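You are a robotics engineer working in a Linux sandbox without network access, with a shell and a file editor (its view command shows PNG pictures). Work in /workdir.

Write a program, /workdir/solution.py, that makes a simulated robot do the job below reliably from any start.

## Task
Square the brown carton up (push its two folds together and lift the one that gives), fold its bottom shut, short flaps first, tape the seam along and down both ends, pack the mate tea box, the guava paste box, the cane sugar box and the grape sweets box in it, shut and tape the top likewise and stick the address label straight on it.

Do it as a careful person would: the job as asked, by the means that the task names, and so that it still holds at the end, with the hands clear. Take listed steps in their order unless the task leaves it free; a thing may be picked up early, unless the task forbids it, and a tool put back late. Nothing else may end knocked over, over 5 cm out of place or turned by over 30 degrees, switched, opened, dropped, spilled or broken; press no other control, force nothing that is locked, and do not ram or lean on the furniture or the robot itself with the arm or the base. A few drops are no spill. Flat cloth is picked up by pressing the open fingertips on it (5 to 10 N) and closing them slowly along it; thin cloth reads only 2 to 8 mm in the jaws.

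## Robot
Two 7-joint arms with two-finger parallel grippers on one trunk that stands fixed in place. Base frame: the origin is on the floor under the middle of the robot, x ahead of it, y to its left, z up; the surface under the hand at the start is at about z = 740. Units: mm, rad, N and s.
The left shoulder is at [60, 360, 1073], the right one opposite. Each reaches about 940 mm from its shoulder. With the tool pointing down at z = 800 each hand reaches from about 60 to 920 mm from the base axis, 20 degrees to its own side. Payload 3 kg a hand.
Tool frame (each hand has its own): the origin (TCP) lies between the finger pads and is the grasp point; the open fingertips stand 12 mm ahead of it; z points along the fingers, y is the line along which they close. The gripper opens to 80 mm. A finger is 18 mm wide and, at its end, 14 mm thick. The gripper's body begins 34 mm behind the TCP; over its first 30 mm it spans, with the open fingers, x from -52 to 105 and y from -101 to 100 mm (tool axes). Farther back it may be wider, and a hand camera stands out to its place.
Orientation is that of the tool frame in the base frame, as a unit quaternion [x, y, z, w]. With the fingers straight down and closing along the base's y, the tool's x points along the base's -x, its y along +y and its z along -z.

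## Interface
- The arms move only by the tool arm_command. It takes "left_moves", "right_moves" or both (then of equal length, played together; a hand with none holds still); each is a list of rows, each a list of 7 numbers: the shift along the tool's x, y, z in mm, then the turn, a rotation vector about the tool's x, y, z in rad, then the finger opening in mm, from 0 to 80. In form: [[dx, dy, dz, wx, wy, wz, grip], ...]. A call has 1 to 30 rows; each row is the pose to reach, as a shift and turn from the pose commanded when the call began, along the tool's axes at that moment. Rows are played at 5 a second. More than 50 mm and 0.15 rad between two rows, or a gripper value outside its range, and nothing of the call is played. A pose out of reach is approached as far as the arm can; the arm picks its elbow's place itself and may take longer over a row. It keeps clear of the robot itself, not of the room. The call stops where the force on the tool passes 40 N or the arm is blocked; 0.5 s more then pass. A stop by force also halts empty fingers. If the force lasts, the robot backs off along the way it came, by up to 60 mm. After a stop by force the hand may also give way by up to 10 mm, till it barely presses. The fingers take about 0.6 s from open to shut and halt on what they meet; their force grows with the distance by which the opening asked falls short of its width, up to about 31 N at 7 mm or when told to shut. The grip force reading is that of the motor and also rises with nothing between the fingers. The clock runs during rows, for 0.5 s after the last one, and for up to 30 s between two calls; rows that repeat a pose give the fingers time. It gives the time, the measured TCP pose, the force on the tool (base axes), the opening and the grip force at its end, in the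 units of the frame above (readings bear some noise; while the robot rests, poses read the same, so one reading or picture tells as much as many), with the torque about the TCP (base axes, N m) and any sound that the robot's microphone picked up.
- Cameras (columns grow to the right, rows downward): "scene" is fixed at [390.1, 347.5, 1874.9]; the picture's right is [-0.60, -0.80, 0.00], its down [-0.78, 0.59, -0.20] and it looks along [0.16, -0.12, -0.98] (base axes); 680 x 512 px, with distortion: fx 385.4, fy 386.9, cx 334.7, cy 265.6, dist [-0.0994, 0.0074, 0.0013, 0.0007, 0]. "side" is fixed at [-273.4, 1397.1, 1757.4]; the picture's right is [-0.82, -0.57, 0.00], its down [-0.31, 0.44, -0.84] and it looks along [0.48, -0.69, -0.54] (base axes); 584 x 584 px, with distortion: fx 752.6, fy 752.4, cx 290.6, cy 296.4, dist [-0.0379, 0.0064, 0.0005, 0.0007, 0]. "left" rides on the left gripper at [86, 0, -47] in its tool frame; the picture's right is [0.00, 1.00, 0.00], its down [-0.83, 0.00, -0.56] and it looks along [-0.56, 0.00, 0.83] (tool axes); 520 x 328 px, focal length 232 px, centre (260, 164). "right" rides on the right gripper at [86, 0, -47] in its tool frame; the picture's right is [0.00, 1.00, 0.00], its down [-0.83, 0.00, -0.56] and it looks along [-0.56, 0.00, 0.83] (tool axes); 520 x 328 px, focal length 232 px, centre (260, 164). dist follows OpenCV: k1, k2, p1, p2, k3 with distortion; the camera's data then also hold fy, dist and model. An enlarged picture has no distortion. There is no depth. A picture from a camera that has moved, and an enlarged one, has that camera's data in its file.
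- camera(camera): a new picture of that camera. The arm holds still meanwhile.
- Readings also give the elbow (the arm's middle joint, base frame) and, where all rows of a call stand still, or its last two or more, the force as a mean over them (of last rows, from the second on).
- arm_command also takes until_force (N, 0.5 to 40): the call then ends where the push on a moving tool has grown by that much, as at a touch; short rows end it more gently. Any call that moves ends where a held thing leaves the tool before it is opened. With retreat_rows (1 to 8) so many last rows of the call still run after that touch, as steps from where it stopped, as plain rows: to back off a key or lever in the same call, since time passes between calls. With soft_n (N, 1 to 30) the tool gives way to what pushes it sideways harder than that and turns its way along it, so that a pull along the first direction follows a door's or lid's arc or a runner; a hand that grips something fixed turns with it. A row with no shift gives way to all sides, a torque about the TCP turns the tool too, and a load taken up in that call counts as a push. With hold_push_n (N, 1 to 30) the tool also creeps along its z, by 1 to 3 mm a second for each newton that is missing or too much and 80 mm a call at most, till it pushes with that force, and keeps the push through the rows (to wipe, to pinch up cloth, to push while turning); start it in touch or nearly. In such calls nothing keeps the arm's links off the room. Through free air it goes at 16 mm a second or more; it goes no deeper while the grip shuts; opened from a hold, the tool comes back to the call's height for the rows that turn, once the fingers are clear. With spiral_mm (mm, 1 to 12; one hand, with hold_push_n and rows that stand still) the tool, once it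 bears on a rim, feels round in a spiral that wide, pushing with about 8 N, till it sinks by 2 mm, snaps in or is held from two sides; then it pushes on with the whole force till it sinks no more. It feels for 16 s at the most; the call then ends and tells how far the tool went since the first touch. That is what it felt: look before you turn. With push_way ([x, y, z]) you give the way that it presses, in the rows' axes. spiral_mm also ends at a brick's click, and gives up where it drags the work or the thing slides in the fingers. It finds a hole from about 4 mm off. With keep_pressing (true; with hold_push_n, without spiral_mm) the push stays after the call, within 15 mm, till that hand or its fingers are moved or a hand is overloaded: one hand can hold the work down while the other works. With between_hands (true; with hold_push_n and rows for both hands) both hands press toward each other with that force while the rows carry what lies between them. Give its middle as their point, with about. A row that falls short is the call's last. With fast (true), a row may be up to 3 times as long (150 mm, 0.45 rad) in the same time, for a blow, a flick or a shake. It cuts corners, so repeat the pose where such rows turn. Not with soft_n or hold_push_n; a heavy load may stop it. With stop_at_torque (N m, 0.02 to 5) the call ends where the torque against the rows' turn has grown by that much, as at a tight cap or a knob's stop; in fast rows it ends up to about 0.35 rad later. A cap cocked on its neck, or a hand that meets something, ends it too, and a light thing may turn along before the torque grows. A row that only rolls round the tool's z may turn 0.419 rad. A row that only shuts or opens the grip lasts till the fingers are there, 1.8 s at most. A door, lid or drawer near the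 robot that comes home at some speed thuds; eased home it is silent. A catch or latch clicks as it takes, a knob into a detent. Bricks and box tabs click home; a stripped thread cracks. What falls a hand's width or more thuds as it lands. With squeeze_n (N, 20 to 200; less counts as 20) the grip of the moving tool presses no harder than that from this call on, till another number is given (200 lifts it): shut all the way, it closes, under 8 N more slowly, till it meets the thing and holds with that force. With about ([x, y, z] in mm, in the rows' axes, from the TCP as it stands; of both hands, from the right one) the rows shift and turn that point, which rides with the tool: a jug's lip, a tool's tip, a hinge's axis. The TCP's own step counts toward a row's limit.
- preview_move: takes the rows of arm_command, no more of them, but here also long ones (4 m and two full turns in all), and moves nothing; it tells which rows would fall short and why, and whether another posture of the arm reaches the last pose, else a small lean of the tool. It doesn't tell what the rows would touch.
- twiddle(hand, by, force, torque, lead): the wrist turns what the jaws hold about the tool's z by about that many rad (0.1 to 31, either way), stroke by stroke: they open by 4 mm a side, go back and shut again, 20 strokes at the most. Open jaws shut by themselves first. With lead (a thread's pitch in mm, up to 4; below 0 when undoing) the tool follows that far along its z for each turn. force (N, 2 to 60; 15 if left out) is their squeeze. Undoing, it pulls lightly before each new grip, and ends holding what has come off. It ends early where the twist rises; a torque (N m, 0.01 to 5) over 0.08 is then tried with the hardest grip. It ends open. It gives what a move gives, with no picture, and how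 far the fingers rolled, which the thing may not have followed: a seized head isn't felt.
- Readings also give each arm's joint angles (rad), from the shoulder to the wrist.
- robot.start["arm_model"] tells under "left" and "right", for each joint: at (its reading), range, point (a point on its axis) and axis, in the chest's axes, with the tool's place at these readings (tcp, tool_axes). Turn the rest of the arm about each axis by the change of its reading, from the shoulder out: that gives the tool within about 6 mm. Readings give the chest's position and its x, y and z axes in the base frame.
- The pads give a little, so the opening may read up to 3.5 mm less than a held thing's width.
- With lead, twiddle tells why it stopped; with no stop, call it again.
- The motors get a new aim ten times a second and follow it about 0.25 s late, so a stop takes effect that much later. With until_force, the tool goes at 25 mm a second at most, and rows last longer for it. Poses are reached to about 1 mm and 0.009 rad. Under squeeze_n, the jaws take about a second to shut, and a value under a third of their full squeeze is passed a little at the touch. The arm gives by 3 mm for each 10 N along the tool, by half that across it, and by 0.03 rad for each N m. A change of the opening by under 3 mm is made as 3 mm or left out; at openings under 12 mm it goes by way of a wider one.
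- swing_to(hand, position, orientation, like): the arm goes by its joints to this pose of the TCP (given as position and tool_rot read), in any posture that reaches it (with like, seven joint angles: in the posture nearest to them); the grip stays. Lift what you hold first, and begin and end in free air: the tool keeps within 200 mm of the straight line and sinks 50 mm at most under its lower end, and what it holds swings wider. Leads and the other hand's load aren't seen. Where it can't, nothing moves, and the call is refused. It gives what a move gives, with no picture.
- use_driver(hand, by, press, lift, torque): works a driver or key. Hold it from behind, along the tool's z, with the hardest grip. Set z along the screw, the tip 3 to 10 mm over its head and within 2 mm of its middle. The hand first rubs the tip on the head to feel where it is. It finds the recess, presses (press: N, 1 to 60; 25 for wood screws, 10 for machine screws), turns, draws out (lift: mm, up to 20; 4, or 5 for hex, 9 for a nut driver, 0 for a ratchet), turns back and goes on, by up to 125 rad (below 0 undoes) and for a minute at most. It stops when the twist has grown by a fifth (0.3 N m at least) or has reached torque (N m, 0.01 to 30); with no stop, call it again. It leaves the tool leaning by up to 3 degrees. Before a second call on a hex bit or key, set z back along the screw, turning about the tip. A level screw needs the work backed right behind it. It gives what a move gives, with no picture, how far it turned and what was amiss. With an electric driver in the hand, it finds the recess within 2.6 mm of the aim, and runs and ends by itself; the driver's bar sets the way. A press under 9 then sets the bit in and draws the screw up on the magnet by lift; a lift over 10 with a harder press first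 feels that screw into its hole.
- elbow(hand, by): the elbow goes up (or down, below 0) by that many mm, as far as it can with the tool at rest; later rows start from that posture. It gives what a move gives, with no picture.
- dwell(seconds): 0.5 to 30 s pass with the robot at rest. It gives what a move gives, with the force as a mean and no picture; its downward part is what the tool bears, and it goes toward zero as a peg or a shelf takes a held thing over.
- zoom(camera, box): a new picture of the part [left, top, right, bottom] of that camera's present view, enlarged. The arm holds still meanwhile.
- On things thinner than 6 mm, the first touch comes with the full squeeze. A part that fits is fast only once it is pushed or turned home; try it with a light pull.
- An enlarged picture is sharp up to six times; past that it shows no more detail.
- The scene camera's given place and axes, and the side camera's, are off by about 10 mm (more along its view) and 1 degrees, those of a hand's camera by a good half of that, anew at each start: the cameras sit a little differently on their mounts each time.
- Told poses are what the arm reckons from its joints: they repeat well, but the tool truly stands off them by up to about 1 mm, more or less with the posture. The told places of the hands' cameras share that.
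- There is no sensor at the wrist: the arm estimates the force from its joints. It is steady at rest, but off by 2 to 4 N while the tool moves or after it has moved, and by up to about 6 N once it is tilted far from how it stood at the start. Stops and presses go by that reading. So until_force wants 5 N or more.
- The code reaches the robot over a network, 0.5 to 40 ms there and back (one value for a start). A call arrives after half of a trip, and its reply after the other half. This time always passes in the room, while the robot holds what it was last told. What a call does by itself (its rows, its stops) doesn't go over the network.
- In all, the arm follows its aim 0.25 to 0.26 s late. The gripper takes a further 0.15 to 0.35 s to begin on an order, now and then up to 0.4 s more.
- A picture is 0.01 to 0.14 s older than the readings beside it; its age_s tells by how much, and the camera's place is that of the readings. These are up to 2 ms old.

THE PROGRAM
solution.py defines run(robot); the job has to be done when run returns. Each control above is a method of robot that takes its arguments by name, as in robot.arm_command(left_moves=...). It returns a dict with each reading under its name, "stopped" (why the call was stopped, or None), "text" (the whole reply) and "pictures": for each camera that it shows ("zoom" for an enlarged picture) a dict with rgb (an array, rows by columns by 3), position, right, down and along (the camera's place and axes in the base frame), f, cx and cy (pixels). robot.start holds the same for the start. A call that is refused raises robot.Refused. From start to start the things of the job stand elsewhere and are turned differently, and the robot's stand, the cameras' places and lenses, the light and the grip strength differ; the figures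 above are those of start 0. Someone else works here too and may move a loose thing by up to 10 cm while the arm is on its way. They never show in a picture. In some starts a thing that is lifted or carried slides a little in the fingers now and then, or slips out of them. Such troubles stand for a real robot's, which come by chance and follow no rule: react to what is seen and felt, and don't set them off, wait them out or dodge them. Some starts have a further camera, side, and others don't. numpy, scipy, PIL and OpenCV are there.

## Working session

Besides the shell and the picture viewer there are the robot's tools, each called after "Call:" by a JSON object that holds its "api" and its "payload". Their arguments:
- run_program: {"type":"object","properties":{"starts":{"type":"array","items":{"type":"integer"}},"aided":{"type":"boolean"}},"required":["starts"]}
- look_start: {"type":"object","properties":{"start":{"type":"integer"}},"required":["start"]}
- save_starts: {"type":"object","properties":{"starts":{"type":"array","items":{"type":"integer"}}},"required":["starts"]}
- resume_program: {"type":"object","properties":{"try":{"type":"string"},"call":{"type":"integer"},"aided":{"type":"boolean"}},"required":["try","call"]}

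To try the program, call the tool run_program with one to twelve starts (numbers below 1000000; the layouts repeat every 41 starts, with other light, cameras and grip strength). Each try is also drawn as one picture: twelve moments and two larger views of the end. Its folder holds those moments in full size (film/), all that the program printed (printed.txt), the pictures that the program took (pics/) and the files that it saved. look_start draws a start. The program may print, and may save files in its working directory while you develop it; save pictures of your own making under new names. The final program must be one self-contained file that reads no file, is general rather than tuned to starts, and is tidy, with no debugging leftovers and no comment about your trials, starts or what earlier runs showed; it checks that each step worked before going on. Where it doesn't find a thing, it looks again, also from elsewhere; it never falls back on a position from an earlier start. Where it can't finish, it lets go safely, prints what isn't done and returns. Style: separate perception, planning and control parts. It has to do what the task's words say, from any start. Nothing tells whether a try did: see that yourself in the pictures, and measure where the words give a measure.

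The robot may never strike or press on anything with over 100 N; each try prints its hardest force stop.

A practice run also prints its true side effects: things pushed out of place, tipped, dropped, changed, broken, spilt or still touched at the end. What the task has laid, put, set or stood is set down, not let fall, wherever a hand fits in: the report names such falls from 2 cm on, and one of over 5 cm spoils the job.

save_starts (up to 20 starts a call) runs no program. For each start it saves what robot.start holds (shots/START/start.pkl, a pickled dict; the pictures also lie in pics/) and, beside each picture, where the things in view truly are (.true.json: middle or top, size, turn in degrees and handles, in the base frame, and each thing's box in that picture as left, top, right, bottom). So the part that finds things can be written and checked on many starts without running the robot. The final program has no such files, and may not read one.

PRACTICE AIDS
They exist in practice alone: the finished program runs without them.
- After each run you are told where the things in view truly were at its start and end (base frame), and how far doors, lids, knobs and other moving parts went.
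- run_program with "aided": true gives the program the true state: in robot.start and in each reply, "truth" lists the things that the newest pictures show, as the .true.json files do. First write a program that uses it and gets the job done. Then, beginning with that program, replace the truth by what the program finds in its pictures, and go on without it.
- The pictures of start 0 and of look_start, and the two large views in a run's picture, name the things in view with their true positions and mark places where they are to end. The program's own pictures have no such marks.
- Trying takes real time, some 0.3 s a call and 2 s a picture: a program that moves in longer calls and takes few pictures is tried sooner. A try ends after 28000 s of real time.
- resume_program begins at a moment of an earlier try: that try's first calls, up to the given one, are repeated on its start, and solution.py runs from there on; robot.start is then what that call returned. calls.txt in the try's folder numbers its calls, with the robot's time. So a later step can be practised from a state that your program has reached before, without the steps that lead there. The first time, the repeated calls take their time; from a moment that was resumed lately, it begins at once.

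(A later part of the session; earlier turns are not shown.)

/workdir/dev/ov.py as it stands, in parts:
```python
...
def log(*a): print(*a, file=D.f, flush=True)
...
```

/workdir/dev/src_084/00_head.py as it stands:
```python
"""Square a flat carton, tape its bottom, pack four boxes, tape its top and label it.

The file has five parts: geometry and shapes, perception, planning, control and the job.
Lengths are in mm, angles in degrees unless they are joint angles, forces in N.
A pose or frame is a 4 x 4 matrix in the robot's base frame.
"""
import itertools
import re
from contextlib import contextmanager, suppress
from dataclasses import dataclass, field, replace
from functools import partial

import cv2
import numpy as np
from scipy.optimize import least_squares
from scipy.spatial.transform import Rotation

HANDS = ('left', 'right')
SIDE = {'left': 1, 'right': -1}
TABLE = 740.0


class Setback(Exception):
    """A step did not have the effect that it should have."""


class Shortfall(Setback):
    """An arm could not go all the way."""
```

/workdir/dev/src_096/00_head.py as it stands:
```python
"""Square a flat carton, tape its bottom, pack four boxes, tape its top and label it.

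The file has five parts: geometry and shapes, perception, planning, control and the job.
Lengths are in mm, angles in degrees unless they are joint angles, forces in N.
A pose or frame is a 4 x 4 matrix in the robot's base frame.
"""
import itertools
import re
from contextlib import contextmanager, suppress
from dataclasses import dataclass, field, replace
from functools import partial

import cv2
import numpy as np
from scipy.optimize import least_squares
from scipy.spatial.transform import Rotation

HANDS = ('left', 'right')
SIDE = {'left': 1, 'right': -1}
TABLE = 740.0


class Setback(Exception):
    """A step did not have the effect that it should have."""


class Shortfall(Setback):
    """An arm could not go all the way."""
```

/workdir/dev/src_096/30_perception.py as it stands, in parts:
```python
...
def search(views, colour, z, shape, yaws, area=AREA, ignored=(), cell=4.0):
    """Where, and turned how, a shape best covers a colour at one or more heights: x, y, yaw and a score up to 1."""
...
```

View /workdir/dev/m3.png

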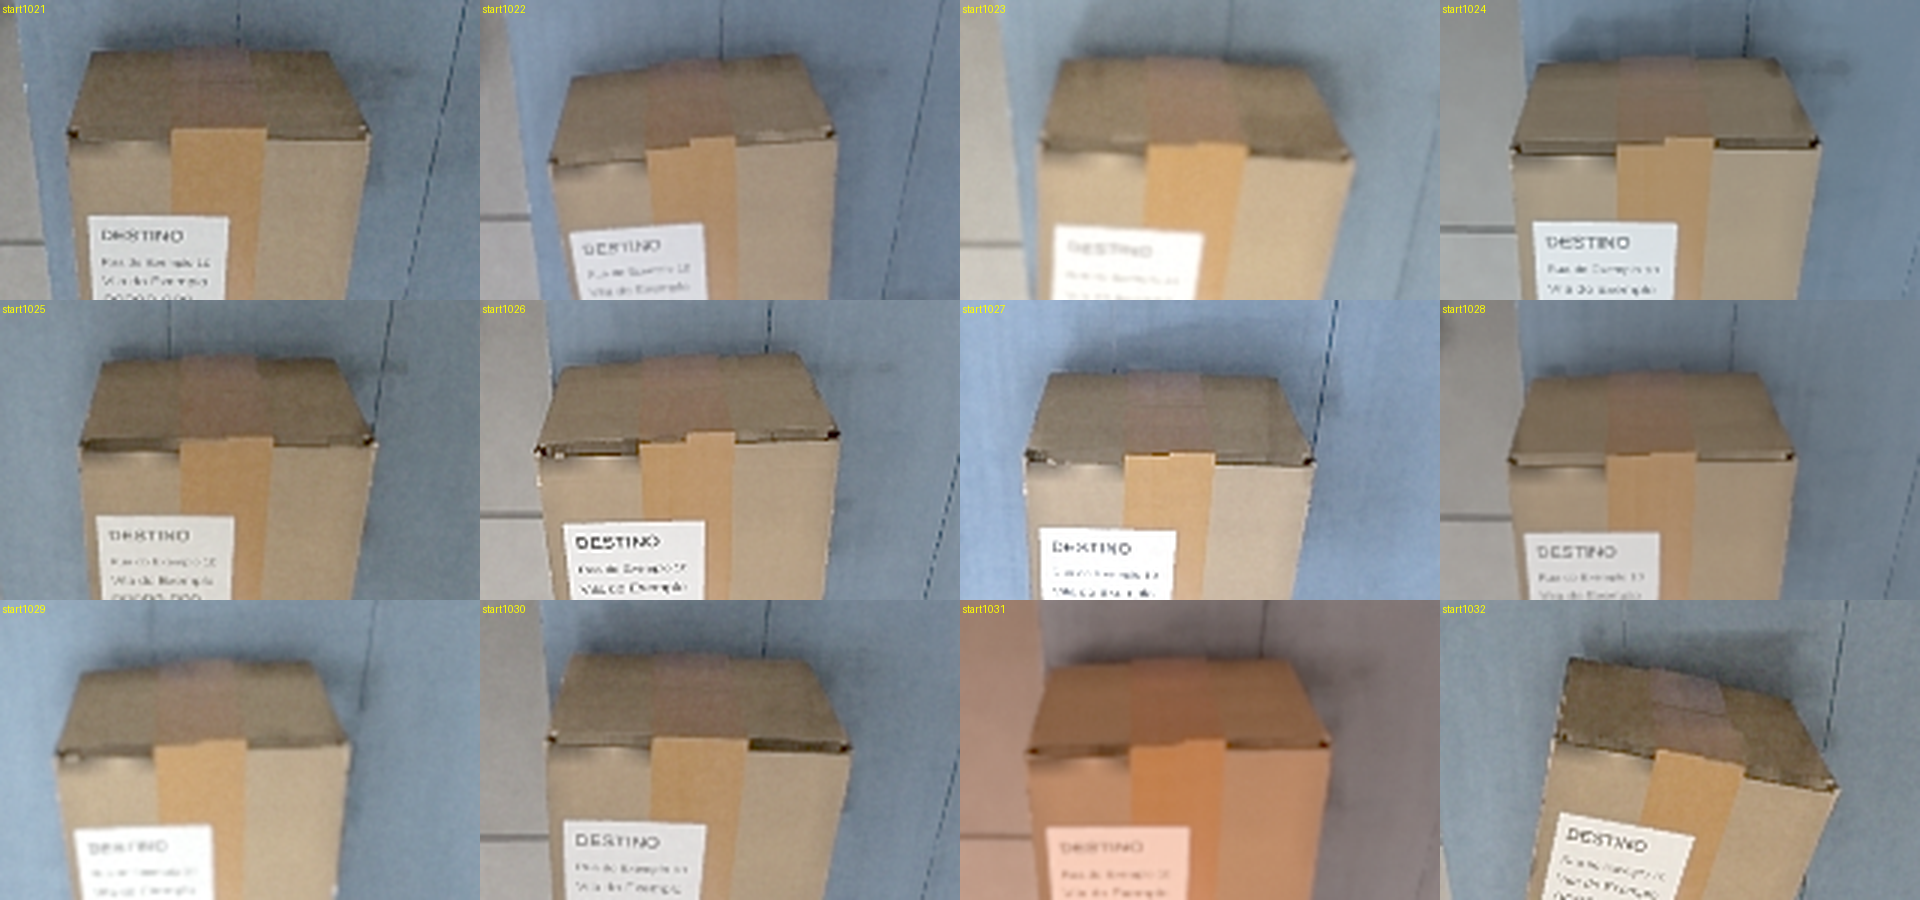

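```bash
cd /workdir && grep -E "lay_tape/roll|catches/roll|seat|angle|is_taped|off " runs/099_start1024/log.txt | awk 'NR>60' | grep -v "^      off" | sed -E 's/\| C\[[^]]*\] y-?[0-9]+ t90 w[0-9]+ bb=90//; s/ fb=90//; s/ lb=90//; s/ rb=90//' | cut -c1-230 | head -60; grep -n "taping_pose" -A14 src/42_moves.py | head -60; grep -n "GUN" src/20_shapes.py src/00_head.py
```

```text
   is_taped -> False
   angle pitch 42 of [41.7 35.9 30. ]
   seat [0. 0. 0.] 3.4
   angle right end 49 of [49.1 43.4 37.7 32. ]
#518 802s catches/roll R[ 635 -269  910] F[-0.7  3.7 -4.3] w22 q[ 1.2  0.6 -0.8  2.5 -2.7  1.2  1.1]  bt=90 ft=90 lt=94 rt=92  GUN droop 0 dx 2 dz 2 f21
   seat [0. 0. 0.] 3.4
#520 804s catches/roll R[ 635 -254  910] F[-0.2 -3.8 -4.2] w24 q[ 1.2  0.6 -0.8  2.4 -2.6  1.2  1.1]  bt=90 ft=90 lt=94 rt=92  GUN droop 0 dx 4 dz 2 f21 heard: rip, snap, rip
#521 806s catches/roll R[ 635 -250  946] F[ 1.3 -0.4 -5.1] w24 q[ 1.3  0.5 -0.9  2.5 -2.7  1.1  1. ]  bt=90 ft=90 lt=94 rt=92  GUN droop 0 dx 4 dz 1 f21 heard: snap, rip
#522 807s catches/roll R[ 635 -262  948] F[-0.4  4.  -4. ] w23 q[ 1.2  0.5 -0.9  2.5 -2.7  1.1  1.1]  bt=90 ft=90 lt=94 rt=92  GUN droop 0 dx 5 dz 1 f21
#523 811s lay_tape/roll R[ 635 -209 1022] F[-1.7  0.6 -3.3] w22 q[ 1.5  0.3 -1.1  2.5 -2.7  1.   0.4]  bt=90 ft=90 lt=94 rt=92  GUN droop 0 dx 5 dz 1 f21 heard: rip, rip
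#524 815s lay_tape/roll R[ 634 -135 1055] F[-0.3  4.3 -4.4] w22 q[ 1.6  0.3 -1.2  2.4 -2.5  0.9 -0.1]  bt=90 ft=90 lt=94 rt=92  GUN droop 0 dx 5 dz 1 f21
#525 817s lay_tape/roll R[ 636 -121 1056] F[-1.   2.2 13.9] w22 q[ 1.7  0.3 -1.2  2.3 -2.5  0.9 -0.1]  bt=90 ft=90 lt=94 rt=94  GUN droop -1 dx 5 dz 2 f21
#526 819s lay_tape/roll R[ 634  -74 1051] F[-1.1  1.6  7.2] w23 q[ 1.6  0.4 -1.1  2.3 -2.4  0.9 -0.1]  bt=90 ft=90 lt=94 rt=95  GUN droop -1 dx 4 dz 1 f21 heard: rip, rip
#532 830s lay_tape/roll R[ 634    6 1058] F[-1.7  3.4  8.9] w22 q[ 1.2  0.3 -0.5  2.1 -2.3  1.  -0.5]  bt=90 ft=90 lt=94 rt=95  GUN droop -1 dx 4 dz 2 f21 heard: rip
#533 833s lay_tape/roll R[ 634   72 1059] F[-0.4  2.7  8.6] w22 q[ 1.2  0.4 -0.5  2.  -2.1  1.  -0.7]  bt=90 ft=90 lt=94 rt=95  GUN droop -1 dx 4 dz 2 f21 heard: rip
#534 836s lay_tape/roll R[ 634  152 1056] F[-0.6  3.5  7.7] w22 q[ 1.2  0.6 -0.4  1.7 -2.   1.  -1. ]  bt=90 ft=90 lt=94 rt=95  GUN droop -1 dx 4 dz 2 f22 heard: rip, rip
#535 840s lay_tape/roll R[ 632  246 1012] F[-1.1  3.   0. ] w22 q[ 1.2  0.9 -0.4  1.4 -1.8  0.9 -1.7]  bt=90 ft=90 lt=94 rt=95  GUN droop -1 dx 4 dz 2 f21
#536 844s lay_tape/roll R[632 310 950] F[-2.1  2.8 -4.1] w22 q[ 1.2  1.2 -0.3  1.  -1.7  0.9 -2.2]  bt=90 ft=90 lt=94 rt=95  GUN droop -1 dx 4 dz 2 f21
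   angle left end -82 of [-82.4 -78.7 -75. ]
#538 846s lay_tape/roll R[632 320 909] F[-2.   2.4 -3.8] w22 q[ 1.1  1.3 -0.3  0.8 -1.7  0.9 -2.4]  bt=90 ft=90 lt=94 rt=95  GUN droop -1 dx 4 dz 2 f21
   seat [0. 0. 0.] 4.9
#545 857s lay_tape/roll R[630 308 910] F[-1.5  9.4 -4. ] w24 q[ 1.2  1.2 -0.3  0.9 -1.7  0.9 -2.3]  bt=90 ft=90 lt=94 rt=95  GUN droop -1 dx 4 dz 2 f20 heard: rip
#546 859s lay_tape/roll R[630 307 876] F[-0.1  8.7 -4.4] w24 q[ 1.1  1.3 -0.3  0.8 -1.7  1.  -2.3]  bt=90 ft=90 lt=94 rt=95  GUN droop -2 dx 4 dz 2 f20 heard: rip, snap, rip
#547 860s lay_tape/roll R[631 318 883] F[-1.   4.2 -5.3] w24 q[ 1.1  1.4 -0.3  0.7 -1.7  1.  -2.3]  bt=90 ft=90 lt=94 rt=95  GUN droop -1 dx 4 dz 2 f20
#552 874s lay_tape/roll R[ 633   48 1112] F[-0.7  3.9 -5.3] w22 q[ 1.2  0.3 -0.5  2.  -2.2  0.9 -0.9]  bt=90 ft=90 lt=94 rt=95  GUN droop -2 dx 3 dz 2 f21 heard: snap
   seat [0. 0. 0.] 6.4
   is_taped -> True
232:def taping_pose(carton, along, height, slant):
233-    """The gun's roller over the seam, at a height from the shut flaps; it leads the hand by `slant`."""
234-    forward = vec(0, sin(slant), -cos(slant))
235-    rotation = np.c_[forward, np.cross(-X, forward), -X]
236-    roller = vec(0, along, carton.crease + 2 + height)
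237-    return carton.ground @ frame(rotation, roller - rotation @ GUN_ROLLER) @ GUN_GRIP
238-
239-
240-def taping_course(carton):
241-    """The main poses of the taping."""
242-    end = HALF_LONG
243-    stations = ((-end - 40, -20, 32), (-end - 20, -45, 32), (-end, 17, 15), (end - 9, 8, -20),
244-                (end + 16, 6, -75), (end + 2, -48, -75), (end + 30, 60, -50), (0, 70, -20))
245:    return [taping_pose(carton, *station) for station in stations]
246-
247-
248-SQUEEZING_OPENING = 36
249-
250-
251-def squeezing_poses(rotations, point, pose, gap):
252-    """Both hands against the end walls of a carton with that frame, at a point given for the left one."""
253-    return {hand: pose @ touching(rotations[hand], point * (1, side, 1), side * Y, SQUEEZING_OPENING, gap)
254-            for hand, side in SIDE.items()}
255-
256-
257-def sliding_hands(pose, gap):
258-    rotations = {hand: pointing_down(90 * side, 32) for hand, side in SIDE.items()}
259-    return squeezing_poses(rotations, vec(0, HALF_LONG, DEPTH / 2 - 28), pose, gap + 2)
src/20_shapes.py:20:GUN_HEIGHT = 58.0
src/20_shapes.py:21:GUN_ROLLER = vec(235, -33, 0)
src/20_shapes.py:22:GUN_ROLL = vec(129.5, 26, 0)
src/20_shapes.py:23:GUN_TAIL = -60.0
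src/20_shapes.py:24:GUN_HANDLE_WIDTH = 22.0
src/20_shapes.py:25:GUN_GRIP = frame(pointing_down(180), (59, 0, 2))     # the tool on the handle
src/20_shapes.py:82:    return [span((GUN_TAIL, 70), (-11, 11), (-15, 15)), drum(55, 50, GUN_ROLL),
src/20_shapes.py:83:            span((70, 247), (-46, 0), (-GUN_HEIGHT / 2, GUN_HEIGHT / 2))]
src/20_shapes.py:87:    return [span((GUN_TAIL, 71), (-11, 11), (-14, 14)), drum(37, 1, GUN_ROLL + 27 * Z, 24)]
```

```bash
cd /workdir && cat > dev/t46.py <<'E'
import re,glob,sys
rows=[]
for f in sorted(glob.glob('runs/0[7-9]*/log.txt')):
    L=open(f).read().splitlines()
    step=''
    seq=[]
    for l in L:
        if l.startswith('== '): step=l.split()[1]
        m=re.match(r'#(\d+) \d+s lay_tape/(roll|release_carton)',l)
        if 'catches/roll' in l: seq=[]; continue
        if m:
            if m[2]=='release_carton': seq.append('rel'); 
            else:
                F=re.search(r'R\[[^]]*\] F\[([^]]*)\]',l)
                if not F: continue
                z=float(F[1].split()[2]); h=l.split('heard:')[1] if 'heard:' in l else ''
                g=re.search(r' f(\d+)',l.split('GUN')[1]) if 'GUN' in l else None
                seq.append((z,h.count('rip'),h.count('snap'),g and g[1]))
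            if 'rel' in seq and len(seq)-seq.index('rel')==4 and seq.index('rel')>=3:
                i=seq.index('rel'); s=[x for x in seq[i-3:] if x!='rel']
                if len(s)==6:
                    free=s[0][0]
                    rows.append((f[5:-8],step,s[1][3],[round(x[0]-free) for x in s[1:]],[x[1] for x in s],sum(x[2] for x in s)))
for r in sorted(rows,key=lambda r:min(r[3][1:4])): print(*r)
E
python3 dev/t46.py > /tmp/o.txt; wc -l /tmp/o.txt; head -60 /tmp/o.txt; echo; tail -15 /tmp/o.txt
```

```text
125 /tmp/o.txt
080_start31 14 32 [-1, 1, 0, 0, 2] [0, 1, 0, 0, 0, 0] 1
092_start1004 14 20 [9, 5, 8, 11, 13] [0, 1, 2, 2, 2, 0] 0
098_start1024 14 21 [14, 6, 10, 12, 8] [0, 0, 2, 2, 1, 1] 0
075_start21 14 44 [14, 10, 14, 12, 6] [0, 1, 1, 3, 2, 0] 0
075_start8 14 23 [0, 10, 14, 12, 4] [0, 0, 2, 2, 2, 0] 0
079_start65 14 31 [8, 10, 10, 12, 6] [0, 1, 1, 3, 2, 0] 0
081_start169 4 41 [9, 10, 14, 13, 7] [0, 1, 1, 2, 2, 0] 0
092_start1017 14 41 [10, 10, 14, 14, 15] [0, 1, 1, 2, 1, 2] 0
075_start17 4 35 [3, 11, 13, 13, 7] [0, 0, 2, 2, 2, 0] 0
080_start38 4 29 [7, 12, 14, 11, 5] [0, 1, 1, 2, 2, 0] 0
080_start77 14 36 [8, 11, 14, 12, 6] [0, 1, 1, 2, 2, 0] 0
081_start167 4 40 [8, 15, 14, 11, 7] [0, 1, 1, 2, 2, 0] 0
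081_start168 14 23 [15, 12, 14, 11, 2] [1, 1, 1, 2, 2, 0] 0
081_start178 4 20 [13, 13, 15, 11, 5] [0, 1, 1, 2, 2, 0] 0
092_start1017 4 43 [11, 13, 11, 13, 10] [0, 0, 0, 0, 0, 0] 1
099_start1024 14 22 [20, 11, 13, 12, 12] [1, 0, 0, 0, 0, 0] 1
075_start11 4 38 [9, 12, 14, 12, 5] [0, 1, 1, 2, 2, 0] 0
075_start18 14 25 [7, 14, 16, 12, 4] [0, 1, 1, 3, 2, 0] 0
075_start22 4 39 [10, 12, 13, 12, 5] [0, 1, 1, 3, 2, 0] 0
075_start24 4 28 [6, 12, 12, 12, 4] [0, 1, 1, 3, 2, 0] 0
075_start24 14 27 [7, 12, 12, 12, 4] [0, 1, 1, 2, 2, 0] 0
075_start8 4 23 [7, 13, 15, 12, 7] [0, 1, 1, 3, 2, 0] 0
079_start30 4 23 [10, 12, 13, 12, 4] [0, 1, 1, 2, 2, 0] 0
079_start30 14 23 [7, 12, 13, 12, 4] [0, 1, 1, 2, 2, 0] 0
079_start32 4 35 [10, 12, 17, 16, 6] [0, 1, 1, 2, 2, 0] 0
079_start32 14 34 [14, 14, 15, 12, 4] [0, 1, 1, 2, 2, 0] 0
079_start34 14 40 [12, 12, 15, 12, 4] [0, 1, 1, 2, 2, 0] 0
079_start39 4 40 [7, 14, 15, 12, 6] [0, 1, 1, 2, 2, 0] 0
079_start39 14 40 [0, 13, 14, 12, 5] [0, 0, 2, 2, 2, 0] 0
080_start28 4 42 [12, 16, 14, 12, 6] [0, 1, 1, 2, 2, 0] 0
080_start35 4 22 [13, 13, 16, 12, 4] [0, 1, 1, 2, 2, 0] 0
080_start35 14 22 [15, 14, 16, 12, 5] [1, 1, 1, 2, 2, 0] 0
080_start37 4 42 [8, 12, 15, 14, 6] [0, 1, 1, 2, 2, 0] 0
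080_start37 14 42 [11, 12, 13, 12, 4] [0, 1, 1, 3, 2, 0] 0
080_start40 4 22 [12, 12, 15, 13, 3] [0, 1, 1, 2, 2, 0] 0
080_start41 4 36 [5, 12, 13, 13, 5] [0, 1, 1, 3, 2, 0] 0
080_start41 14 36 [9, 12, 13, 12, 3] [0, 1, 1, 3, 2, 0] 0
080_start68 14 24 [10, 16, 16, 12, 2] [0, 1, 1, 2, 2, 0] 0
080_start77 4 36 [8, 12, 14, 14, 5] [0, 1, 1, 2, 2, 0] 0
081_start165 4 35 [11, 12, 15, 15, 6] [0, 1, 1, 2, 2, 0] 0
081_start166 4 41 [11, 12, 16, 14, 5] [0, 1, 1, 2, 2, 0] 0
081_start169 14 41 [7, 12, 14, 12, 5] [0, 1, 1, 2, 2, 0] 0
081_start171 4 39 [11, 12, 12, 13, 4] [0, 1, 1, 2, 2, 0] 0
081_start171 14 38 [8, 13, 14, 12, 5] [0, 1, 1, 2, 2, 0] 0
081_start173 4 36 [11, 12, 15, 14, 6] [0, 1, 1, 2, 2, 0] 0
081_start174 4 23 [12, 13, 16, 12, 4] [1, 1, 1, 3, 2, 0] 0
081_start176 4 28 [8, 12, 14, 14, 6] [0, 1, 1, 3, 2, 0] 0
081_start176 14 27 [9, 12, 14, 12, 5] [0, 1, 1, 3, 2, 0] 0
081_start178 14 21 [4, 12, 12, 12, 5] [0, 1, 1, 2, 2, 0] 0
085_start1001 4 30 [8, 14, 15, 12, 2] [0, 1, 1, 2, 2, 0] 0
091_start1001 4 30 [10, 12, 15, 13, 12] [0, 1, 1, 2, 1, 2] 0
092_start1006 4 26 [6, 12, 12, 13, 11] [0, 1, 1, 2, 2, 1] 0
092_start1009 4 34 [8, 12, 14, 15, 13] [0, 1, 1, 2, 1, 2] 0
092_start1016 4 36 [8, 12, 12, 13, 12] [0, 1, 1, 2, 1, 2] 0
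092_start1017 4 43 [4, 12, 16, 14, 13] [0, 1, 1, 2, 1, 2] 0
092_start1019 4 24 [11, 12, 14, 13, 13] [0, 1, 1, 2, 1, 2] 0
092_start1019 14 25 [11, 12, 15, 14, 14] [0, 1, 1, 2, 1, 2] 0
096_start1017 4 43 [9, 12, 14, 16, 13] [0, 1, 1, 2, 1, 2] 0
099_start1024 14 21 [18, 12, 13, 13, 12] [0, 0, 2, 1, 1, 2] 0
075_start11 14 38 [16, 14, 17, 13, 7] [0, 1, 1, 3, 2, 0] 0

092_start1020 4 33 [7, 15, 14, 14, 14] [0, 1, 1, 2, 1, 2] 0
093_start1015 14 32 [11, 15, 16, 14, 13] [0, 1, 1, 2, 1, 2] 0
075_start15 14 29 [16, 16, 16, 15, 4] [0, 1, 1, 2, 3, 0] 0
075_start16 4 36 [13, 15, 16, 16, 6] [0, 1, 1, 2, 2, 0] 0
075_start21 4 44 [13, 15, 17, 16, 9] [0, 1, 1, 2, 2, 0] 0
079_start33 4 25 [9, 15, 15, 15, 4] [0, 1, 1, 2, 2, 0] 0
080_start29 14 41 [15, 15, 16, 16, 8] [0, 1, 1, 3, 2, 0] 0
081_start165 14 35 [17, 15, 16, 16, 8] [1, 1, 1, 2, 2, 0] 0
081_start166 14 41 [14, 15, 17, 15, 6] [0, 1, 1, 2, 2, 0] 0
092_start1010 14 33 [16, 15, 16, 16, 14] [0, 1, 1, 2, 1, 2] 0
092_start1015 14 32 [17, 15, 18, 17, 16] [0, 1, 1, 2, 1, 2] 0
092_start1018 14 38 [14, 16, 18, 17, 15] [0, 1, 1, 2, 1, 2] 0
094_start1015 14 32 [19, 17, 18, 18, 17] [0, 1, 1, 2, 1, 2] 0
095_start1015 14 32 [21, 17, 18, 18, 16] [1, 1, 1, 2, 1, 2] 0
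093_start1015 14 32 [16, 19, 18, 19, 17] [0, 1, 1, 2, 2, 1] 0
```

```bash
cd /workdir && f(){ sed -E 's/\| C\[([^]]*)\] (y-?[0-9]+) t-?[0-9]+ w[0-9]+/|\1 \2/' | cut -c1-250; }; awk '/^== 4/,/^== 5/' runs/092_start1017/log.txt | grep -E "roll|seat|angle|SETBACK|is_taped|carton \[|elbow" | f | head -70
```

```text
   is_taped -> False
   carton [578.3  30.4  -0.7] skew 0.4 [92.1 92.8 90.5 90. ] sup 0.87 moved [ 1.7 -0.6  0. ] err[ 0.5 -0.2  0.5] 0.3 |501  31 876 y-91 bb=90 fb=90 lb=91 rb=92
   angle pitch 30 of [30.]
   seat [0. 0. 0.] 2.4
   angle right end 32 of [32.]
#125 182s catches/roll R[ 572 -224 1026] F[ 2.1 -2.3 -2.2] w22 |501  31 876 y-91 bb=90 fb=90 lb=91 rb=92  GUN droop -7 dx 0 dz 25 f42
   seat [0. 0. 0.] 2.8
#127 184s catches/roll R[ 573 -209 1026] F[ 2.  -7.4 -1.9] w22 |502  31 876 y-91 bb=90 fb=90 lb=91 rb=92  GUN droop -6 dx 0 dz 25 f43 heard: rip
#128 186s catches/roll R[ 574 -205 1062] F[ 2.3 -6.1 -2.7] w22 |502  31 877 y-91 bb=90 fb=90 lb=91 rb=92  GUN droop -6 dx 0 dz 25 f43
#129 187s catches/roll R[ 573 -217 1064] F[ 1.9 -0.9 -1.7] w22 |502  31 876 y-91 bb=90 fb=90 lb=91 rb=92  GUN droop -6 dx 1 dz 24 f43
#130 193s lay_tape/roll R[ 574 -123 1128] F[ 3.1 -2.  -2.5] w22 |502  31 876 y-91 bb=90 fb=90 lb=91 rb=92  GUN droop -6 dx 1 dz 24 f43
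#131 194s lay_tape/roll R[ 575 -108 1128] F[ 1.8 -3.   8.6] w22 |502  31 876 y-91 bb=90 fb=90 lb=92 rb=92  GUN droop -6 dx 0 dz 24 f43
#132 197s lay_tape/roll R[ 575  -61 1123] F[ 2.5 -4.3 10.3] w22 |502  31 876 y-91 bb=90 fb=90 lb=92 rb=92  GUN droop -4 dx 0 dz 25 f43
#137 207s lay_tape/roll R[ 577   18 1129] F[ 2.  -3.1  8.3] w22 |501  31 876 y-91 bb=90 fb=53 lb=92 rb=92  GUN droop -3 dx 1 dz 24 f42 heard: snap
#138 209s lay_tape/roll R[ 578   84 1130] F[ 1.5 -2.  10.4] w22 |501  31 876 y-91 bb=90 fb=53 lb=92 rb=92  GUN droop -3 dx -0 dz 25 f43
#139 212s lay_tape/roll R[ 578  164 1127] F[ 2.4 -2.   8. ] w22 |501  32 877 y-91 bb=90 fb=53 lb=92 rb=92  GUN droop -3 dx -0 dz 25 f43
#140 217s lay_tape/roll R[ 579  258 1083] F[ 1.2 -1.4  0.3] w22 |501  31 876 y-91 bb=90 fb=53 lb=91 rb=92  GUN droop -3 dx 0 dz 25 f43
#141 221s lay_tape/roll R[ 580  322 1021] F[ 1.5 -0.6 -1.9] w22 |501  31 876 y-91 bb=53 fb=53 lb=91 rb=92  GUN droop -3 dx 0 dz 25 f43
   angle left end -75 of [-75.]
#142 222s lay_tape/roll R[ 580  323 1002] F[ 0.3 -1.7 -1.3] w22 |501  31 876 y-91 bb=53 fb=53 lb=91 rb=92  GUN droop -2 dx 1 dz 25 f43
   seat [0. 0. 0.] -0.1
#149 233s lay_tape/roll R[ 578  311 1003] F[ 0.   6.5 -1.9] w22 |501  30 876 y-91 bb=89 fb=89 lb=91 rb=92  GUN droop -3 dx 1 dz 25 f43
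#150 235s lay_tape/roll R[579 310 970] F[0.8 5.5 1.6] w22 |501  30 876 y-91 bb=89 fb=89 lb=91 rb=92  GUN droop -2 dx 0 dz 25 f43
#151 236s lay_tape/roll R[580 320 977] F[-1.2 -1.1 -0.9] w22 |501  30 876 y-91 bb=89 fb=89 lb=91 rb=92  GUN droop -2 dx 1 dz 25 f43
#156 249s lay_tape/roll R[ 577   60 1186] F[ 2.6 -1.2 -1.4] w22 |501  30 876 y-91 bb=53 fb=53 lb=91 rb=92  GUN droop -3 dx -0 dz 25 f43
   seat [0. 0. 0.] 1.9
   carton [577.   25.7  -0.8] skew -3.1 [87.1 54.8 90.5 90. ] sup 0.88 moved [-1.3 -4.7 -0.1] err[-0.6  0.8  0.5] 0.2 |501  30 876 y-91 bb=53 fb=53 lb=91 rb=92
   is_taped -> False
   SETBACK the tape does not run along the seam and down both ends
   carton [577.   25.6  -0.7] skew -3.2 [93.5 55.  90.5 90.3] sup 0.82 moved [-0.  -0.1  0.1] err[-0.6  0.8  0.5] 0.3 |501  30 876 y-91 bb=53 fb=53 lb=91 rb=92
   is_taped -> False
   carton [578.4  25.6  -0.7] skew -3.1 [88.3 92.3 90.  90. ] sup 0.87 moved [ 1.4 -0.  -0. ] err[-0.2  0.6  0.5] 0.3 |502  30 876 y-91 bb=90 fb=90 lb=91 rb=92
   angle pitch 30 of [30.]
   seat [0. 0. 0.] 2.5
   angle right end 32 of [32.]
#200 313s catches/roll R[ 575 -228 1026] F[ 1.5 -0.9 -3.5] w22 |502  30 876 y-91 bb=90 fb=90 lb=91 rb=92  GUN droop -0 dx -3 dz -1 f44
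   seat [0. 0. 0.] 3.6
#202 315s catches/roll R[ 575 -214 1026] F[  1.2 -11.2  -1. ] w22 |502  30 876 y-91 bb=90 fb=90 lb=91 rb=92  GUN droop -1 dx -4 dz -1 f43 heard: rip
#203 317s catches/roll R[ 575 -211 1062] F[ 1.3 -9.  -2.7] w22 |503  31 877 y-91 bb=90 fb=90 lb=91 rb=92  GUN droop -1 dx -3 dz -1 f43 heard: rip
#204 318s catches/roll R[ 575 -221 1064] F[ 0.8 -1.1 -0.4] w22 |502  30 876 y-91 bb=90 fb=90 lb=91 rb=92  GUN droop -0 dx -3 dz -1 f43
#205 324s lay_tape/roll R[ 576 -127 1128] F[ 1.9 -2.4 -1.7] w22 |502  30 876 y-91 bb=90 fb=90 lb=91 rb=92  GUN droop -1 dx -3 dz -1 f44
#206 326s lay_tape/roll R[ 576 -113 1124] F[ 0.8 -1.6  2.5] w22 |502  30 876 y-91 bb=90 fb=90 lb=91 rb=92  GUN droop -1 dx -3 dz -1 f43 heard: rip
#207 328s lay_tape/roll R[ 577  -65 1120] F[ 2.2 -2.9 10.8] w22 |502  30 876 y-91 bb=90 fb=90 lb=91 rb=92  GUN droop -0 dx -2 dz -1 f43 heard: rip
#212 338s lay_tape/roll R[ 579   14 1126] F[ 0.8 -3.3 14.5] w22 |501  30 876 y-91 bb=90 fb=90 lb=91 rb=92  GUN droop -1 dx -3 dz -1 f43 heard: rip, rip
#213 340s lay_tape/roll R[ 579   80 1127] F[ 1.8 -3.1 12.8] w22 |501  30 876 y-91 bb=90 fb=90 lb=91 rb=92  GUN droop -1 dx -3 dz -1 f43 heard: rip
#214 344s lay_tape/roll R[ 580  161 1125] F[ 2.  -2.2 11.7] w22 |502  34 880 y-91 bb=90 fb=90 lb=91 rb=92  GUN droop -1 dx -3 dz -1 f43 heard: rip, rip
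#215 348s lay_tape/roll R[ 582  253 1080] F[ 2.1 -1.4  3.8] w22 |501  30 876 y-91 bb=90 fb=90 lb=91 rb=92  GUN droop -1 dx -3 dz -1 f42
#216 352s lay_tape/roll R[ 583  317 1018] F[ 1.6 -0.5 -3.1] w22 |501  30 876 y-91 bb=90 fb=90 lb=91 rb=92  GUN droop -1 dx -3 dz -1 f43
   angle left end -75 of [-75.]
#217 354s lay_tape/roll R[ 583  317 1002] F[ 1.8 -0.9 -2.7] w22 |501  30 876 y-91 bb=90 fb=90 lb=91 rb=92  GUN droop -1 dx -3 dz -1 f43
   seat [0. 0. 0.] 4.1
#224 366s lay_tape/roll R[ 580  306 1003] F[ 1.8  6.4 -1.6] w22 |501  27 876 y-91 bb=90 fb=90 lb=91 rb=92  GUN droop -1 dx -3 dz -1 f44 heard: rip
#225 368s lay_tape/roll R[582 306 969] F[ 1.6  6.7 -2. ] w22 |501  27 876 y-91 bb=90 fb=90 lb=91 rb=92  GUN droop -1 dx -2 dz -1 f43 heard: rip
#226 369s lay_tape/roll R[583 314 976] F[ 1.8  0.2 -2.8] w22 |501  28 876 y-91 bb=90 fb=90 lb=91 rb=92  GUN droop -1 dx -3 dz -1 f43
#231 382s lay_tape/roll R[ 579   55 1186] F[ 2.9 -2.  -1.9] w22 |501  29 876 y-91 bb=90 fb=90 lb=91 rb=92  GUN droop -1 dx -3 dz -1 f43 heard: snap
   seat [0. 0. 0.] 0.9
   carton [577.4  25.3  -0.8] skew -3.5 [88.1 94.1 90.1 90.1] sup 0.84 moved [-1.  -0.3 -0.1] err[-0.2  1.9  0.5] 0.2 |501  29 876 y-91 bb=90 fb=90 lb=91 rb=92
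   is_taped -> True
```

```bash
cd /workdir && grep -E "^(44[0-9]|45[0-6]|52[0-9]|53[0-5])\b" runs/099_start1024/calls.txt | cut -c1-300; head -5 runs/099_start1024/calls.txt | cut -c1-200; grep -n "def find_gun_seat" -A32 src/32_finders.py
```

```text
440 666.3 s arm_command
441 668.4 s arm_command
442 669.8 s arm_command
443 673.7 s arm_command
444 677.4 s arm_command
445 679.3 s arm_command
446 681.6 s arm_command
447 683.3 s arm_command
448 685.2 s arm_command
449 685.3 s preview_move
450 688.4 s arm_command
451 689.6 s elbow
452 692.7 s arm_command
453 695.4 s arm_command
454 698.5 s arm_command
455 702.6 s arm_command
456 706.5 s arm_command
520 804.0 s arm_command
521 806.1 s arm_command
522 807.4 s arm_command
523 811.1 s arm_command
524 814.8 s arm_command
525 816.7 s arm_command
526 819.0 s arm_command
527 820.8 s arm_command
528 822.7 s arm_command
529 822.7 s preview_move
530 825.8 s arm_command
531 827.2 s elbow
532 830.3 s arm_command
533 833.0 s arm_command
534 836.1 s arm_command
535 840.2 s arm_command
1 1.6 s arm_command
2 3.2 s arm_command
3 3.2 s camera
4 3.2 s camera
5 6.2 s arm_command
60:def find_gun_seat(view, tool):
61-    """The tool's pose on the gun, from where it took hold.
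62-
63-    The gun may have slid till its tail shows, or toward the fingertips, which narrows its handle, or have sagged.
64-    """
65-    def red(xs, ys, z):
66-        return lookup(view.tint('red'), view.project(carry(tool, grid(xs, ys, [z]))), outside=1) > 0.5
67-
68-    def handle(values):
69-        return placed(tool @ frame(turn(Y, values[0]), (0, *values[1:])) @ inverse(GUN_GRIP), gun_red_shape()[:1])
70-
71-    along = np.arange(0, 90, 2)
72-    bare = along[~red(along, [0], 13)]
73-    if len(bare) > 2:
74-        return frame(origin=(GUN_GRIP[0, 3] - GUN_TAIL - bare[-1] + 2 * len(bare), 0, 0))
75-    width = max(red([41], np.arange(-16, 16, 0.5), -12).sum() / 2, 11)
76-    if width < 14.2:
77-        return frame(origin=(0, 0, HANDLE_RANGE * (1 - (GUN_HANDLE_WIDTH - 2) / width)))
78-    found = fit([view], 'red', handle, (0, 0, 0), (5, 2, 3), (24, 14, 8, 5, 3))
79-    return frame(turn(Y, -found.values[0] if found.support > 0.3 else 0))
80-
81-
82-def is_taped(views, carton):
83-    """Whether the tape, which is redder than the board, runs along the seam and down both ends."""
84-    def redness(witnesses, xs, ys, zs):
85-        points = carry(carton.ground, grid(xs, ys, zs))
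86-        return np.median([view.sample(view.chroma[..., 0], points) for view in witnesses])
87-
88-    def covered(witnesses, ys, zs):
89-        return bool(witnesses) and (min(redness(witnesses, xs, ys, zs) for xs in ((-12, -8), (8, 12)))
90-                                    > redness(witnesses, (-52, -46, 46, 52), ys, zs) + 0.035)
91-
92-    seam = [covered(views, range(y, y + 40, 5), [carton.crease + 2]) for y in range(-100, 100, 40)]
```

```bash
cd /workdir && cat > dev/t47.py <<'E'
import re,glob,sys
for f in sorted(glob.glob('runs/0[7-9]*/log.txt')):
    L=open(f).read().splitlines()
    step=''; seq=[]; g=None
    for l in L:
        if l.startswith('== '): step=l.split()[1]
        if 'angle right end' in l: seq=[]; sl=l.split()[3]
        m=re.match(r'#(\d+) \d+s (lay_tape|catches)/(roll|release_carton)',l)
        if m:
            if m[3]=='release_carton': seq.append('|'); continue
            h=l.split('heard:')[1] if 'heard:' in l else ''
            seq.append(''.join(w.strip()[0] for w in h.split(',') if w.strip()) or '-')
            if seq.count('|')==1 and seq[-2]=='|': g=re.search(r'GUN.*? f\d+',l); g=g and g[0]
        if 'is_taped' in l and seq:
            print(f[5:-8],step,sl,g,' '.join(seq),l.split()[-1]); seq=[]
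E
python3 dev/t47.py > /tmp/o.txt; awk '$2==14' /tmp/o.txt | cut -c1-150; echo;  awk '$2==4' /tmp/o.txt | cut -c1-150 | tail -22
```

```text
075_start11 14 32 GUN droop -0 dx 3 dz 1 f38 - r r - - r r | rrr rr - - - r r - | s True
075_start15 14 32 GUN droop -2 dx 2 dz -1 f29 - r r - - r r | rr rrr - - - r r - | s True
075_start16 14 32 GUN droop -1 dx 1 dz 0 f36 - r r - - r r | rr rrr - - - r r - | s True
075_start17 14 32 GUN droop -1 dx 3 dz -1 f35 - r r - - r r | rr rr - - - r r - | s True
075_start18 14 32 GUN droop -1 dx -2 dz -0 f26 - r r - - r r | rrr rr - - - r r - | s True
075_start19 14 32 GUN droop -1 dx 3 dz 0 f29 - r r - - r rr | rr rr - - - r r - | s True
075_start21 14 32 GUN droop -1 dx 1 dz -1 f44 - r r - - r r | rrr rr - - - r r - | s True
075_start22 14 32 GUN droop -1 dx 1 dz 0 f39 - r r r - r r | rrr rr - - - r r - | s True
075_start23 14 32 GUN droop -1 dx -2 dz 1 f36 - r r - - r r | rr rr - - - r r - | s True
075_start24 14 32 GUN droop -1 dx -2 dz -0 f27 - r r - - r r | rr rr - - - r r - | s True
075_start25 14 32 GUN droop -1 dx 0 dz 0 f28 - r r - - r r | rrr rr - - - r r - | s True
075_start8 14 40 GUN droop -2 dx -3 dz 1 f23 - r r - - - rr | rr rr - - - r r - | s True
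079_start30 14 41 GUN droop -0 dx -2 dz -1 f23 - r r - - r r | rr rr - - - r r - | s True
079_start32 14 32 GUN droop -1 dx 1 dz -0 f35 - r r - - r r | rr rr - - - r r - | s True
079_start33 14 32 GUN droop -1 dx 1 dz -1 f25 - r r - - r r | rr rr - - - r r - | s True
079_start34 14 32 GUN droop -1 dx 1 dz -1 f40 - r r - - r r | rr rr - - - r r - | s True
079_start39 14 32 GUN droop -1 dx -3 dz -2 f40 - r r - - - rr | rr rr - - - r r - | s True
079_start58 14 32 GUN droop -0 dx 1 dz 1 f32 - r r - - r r | rr rr - - - r r - | s True
079_start65 14 32 GUN droop -1 dx -1 dz -1 f31 - r r - - r r | rrr rr - - - r r - | s True
080_start26 14 32 GUN droop -1 dx -1 dz 1 f44 - r r - - r r | rr rr - - - r r - | s True
080_start28 14 32 GUN droop -1 dx -1 dz 0 f43 - r r - - r r | rrr rr - - - r r - | s False
080_start28 14 32 GUN droop -1 dx -1 dz -1 f43 - r r - - r r | rr rr - - - r r - | s True
080_start29 14 32 GUN droop -1 dx 1 dz -2 f41 - r r - - r r | rrr rr - - - r r - | s True
080_start35 14 43 GUN droop -1 dx 3 dz 2 f22 - r r - r r r | rr rr - - - r rsr sr | s True
080_start37 14 32 GUN droop -0 dx -0 dz -1 f42 - r r - - r r | rrr rr - - - r r - | s True
080_start38 14 32 GUN droop -0 dx -1 dz -0 f29 - r r - - r r | rr rr - - - r r - | s True
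080_start40 14 44 GUN droop 0 dx 3 dz 1 f22 - r r - - r r | rr rr - - - r rsr - | s True
080_start41 14 32 GUN droop -1 dx 0 dz -1 f36 - r r - - r r | rrr rr - - - r r - | s True
080_start47 14 32 GUN droop -1 dx 3 dz 0 f28 - r r - - r r | rrr rr - - r r rsr - | s True
080_start68 14 36 GUN droop -4 dx 1 dz 2 f24 - r r - - r r | rr rr - - - r r - | s True
080_start77 14 32 GUN droop -0 dx -1 dz 1 f36 - r r - - r r | rr rr - - - r r - | s True
081_start165 14 32 GUN droop -2 dx 3 dz -3 f35 - r r - r r r | rr rr - - - r r - | s True
081_start166 14 32 GUN droop -2 dx 1 dz -2 f41 - r r - - r r | rr rr - - - r r - | s True
081_start167 14 32 GUN droop -1 dx -1 dz 0 f40 - r r - - r r | rrr rr - - - r r - | s True
081_start168 14 41 GUN droop -1 dx 3 dz 0 f23 - r r - r r r | rr rr - - - r rsr - | s True
081_start169 14 32 GUN droop -1 dx -1 dz -0 f41 - r r - - r r | rr rr - - - r r - | s True
081_start171 14 32 GUN droop -1 dx -1 dz -0 f38 - r r - - r r | rr rr - - - r r - | s True
081_start173 14 32 GUN droop -2 dx 3 dz -1 f29 - r r - - r r | rr rr - - - r r - | s True
081_start174 14 32 GUN droop -1 dx 1 dz -1 f29 - r r - - r r | rr rr - - - r r - | s True
081_start176 14 32 GUN droop -1 dx -1 dz -0 f27 - r r - - r r | rrr rr - - - r r - | s True
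081_start177 14 33 GUN droop -1 dx 2 dz -0 f25 - r r - - r r | rr rr - - - r rsr - | s True
081_start178 14 54 GUN droop -2 dx -3 dz -0 f20 - r r - - - r r | rr rr - - - r r - | s True
081_start31 14 32 GUN droop -2 dx 1 dz 1 f32 - r r - - r r | rr rr - - - r r - | s True
092_start1004 14 53 GUN droop 0 dx 6 dz 2 f20 - rsr srr - r - r rr | rr rr - r - - r rsr - | s True
092_start1006 14 32 GUN droop -0 dx -3 dz -2 f24 - r r - - r r | rr rr r - - - r r - | s True
092_start1009 14 32 GUN droop -2 dx 0 dz 1 f35 - r r - - r r | rr r rr - - - r r - | s True
092_start1010 14 32 GUN droop -1 dx 3 dz -0 f34 - r r r - r r | rr r rr - - - r r - | s True
092_start1013 14 41 GUN droop -2 dx 1 dz -0 f23 - r r - - r r | rr r rr - - - r r - | s True
092_start1014 14 32 GUN droop -1 dx 1 dz -2 f38 - r r - - r r | rr r rr - - - r r - | s True
092_start1015 14 32 GUN droop -2 dx 4 dz -0 f32 - r r - - r r | rr r rr False
092_start1015 14 32 GUN droop -1 dx 3 dz -1 f32 - r r r - r r | rr r rr - - - r r - | s True
092_start1016 14 32 GUN droop -1 dx -1 dz 0 f36 - r r - - r r | rr r rr - - - r r - | s True
092_start1017 14 32 GUN droop -1 dx -2 dz -2 f41 - r r - - r r | rr r rr - - - r r - | s True
092_start1018 14 32 GUN droop -1 dx 2 dz 0 f38 - r r r - r r | rr r rr - - - r r - | s True
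092_start1019 14 32 GUN droop -1 dx 1 dz 1 f25 - r r - - r r | rr r rr - - - r rsr - | s True
092_start1020 14 32 GUN droop -1 dx 3 dz -0 f33 - r r - - r r | rr r rr - - - r r - | s True
093_start1015 14 32 GUN droop -1 dx 3 dz -1 f32 - r r - - r r | rr rr r False
093_start1015 14 32 GUN droop -1 dx 0 dz 1 f32 - r r - - r r | rr r rr - - - r r - | s True
094_start1015 14 32 GUN droop -1 dx 3 dz -0 f32 - r r - - r r | rr r rr - - - r r - | s True
095_start1015 14 32 GUN droop -2 dx 4 dz -0 f32 - r r - r r r | rr r rr - - - r rsr sr | s True
098_start1024 14 48 GUN droop -1 dx 6 dz 2 f21 - rsr sr - r - - rr | rr r r r - - r rsr - | s True
099_start1024 14 51 GUN droop -0 dx 5 dz 3 f21 - rsr sr - - r - - | s - - r - - r rsr - | s False
099_start1024 14 49 GUN droop -1 dx 4 dz 2 f21 - rsr sr - rr - - rr | r r rr - - - r rsr - | s True

081_start174 4 39 GUN droop -1 dx 1 dz -0 f24 - r r - r r r | rrr rr - - - r r - | s True
081_start176 4 32 GUN droop -1 dx 0 dz 0 f27 - r r - - r r | rrr rr - - - r r - | s True
081_start177 4 49 GUN droop 0 dx 3 dz 1 f20 - r r - - - r r | rrr rr - - - r r - | s True
081_start178 4 54 GUN droop 0 dx 2 dz 2 f20 - r r - - - r r | rr rr - - - r r - | s True
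081_start31 4 32 GUN droop -1 dx 1 dz 1 f32 - r r r - r r | rr rrr - - - r r - | s True
085_start1001 4 32 GUN droop -1 dx 1 dz -0 f30 - r r - - r r | rr rr - - - r r - | s True
091_start1001 4 32 GUN droop -1 dx 1 dz -0 f30 - r r r - r r | rr r rr - - - r r - | s True
092_start1004 4 54 GUN droop -0 dx 2 dz 1 f20 - r r - r - r r | rr r rr - - - r r - | s True
092_start1006 4 32 GUN droop -1 dx -2 dz 0 f26 - r r - - r r | rr rr r - - - r r - | s True
092_start1009 4 32 GUN droop -1 dx 0 dz 1 f35 - r r - - r r | rr r rr - - - r r - | s True
092_start1010 4 32 GUN droop -1 dx 0 dz 0 f34 - r r - - r r | rr r rr - - - r r - | s True
092_start1013 4 41 GUN droop -0 dx 2 dz -0 f23 - r r - - r r | rr r rr - - - r r - | s True
092_start1014 4 32 GUN droop -2 dx 0 dz -2 f42 - r r - - r r | rr r rr - - - r r - | s True
092_start1015 4 32 GUN droop -1 dx 3 dz -1 f32 - r r r - r r | rr r rr - - - r r - | s True
092_start1016 4 32 GUN droop -1 dx -0 dz -1 f36 - r r - - r r | rr r rr - - - r r - | s True
092_start1017 4 32 GUN droop -3 dx 1 dz 24 f42 - r - - - - - | s - - - - - - - - | - False
092_start1017 4 32 GUN droop -1 dx -3 dz -1 f43 - r r - - r r | rr r rr - - - r r - | s True
092_start1018 4 32 GUN droop -1 dx 1 dz 1 f38 - r r r - r r | rr r rr - - - r r - | s True
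092_start1019 4 32 GUN droop -1 dx 2 dz 2 f25 - r r - - r r | rr r rr - - - r r - | s True
092_start1020 4 32 GUN droop -0 dx 0 dz -0 f33 - r r - - r r | rr r rr - - - r r - | s True
096_start1017 4 32 GUN droop -1 dx 0 dz -1 f44 - r r - - r r | rr r rr - - - r r - | s True
098_start1024 4 48 GUN droop -0 dx 3 dz 3 f21 - r r - - - r r | rr r rr - - - r r - | s True
```

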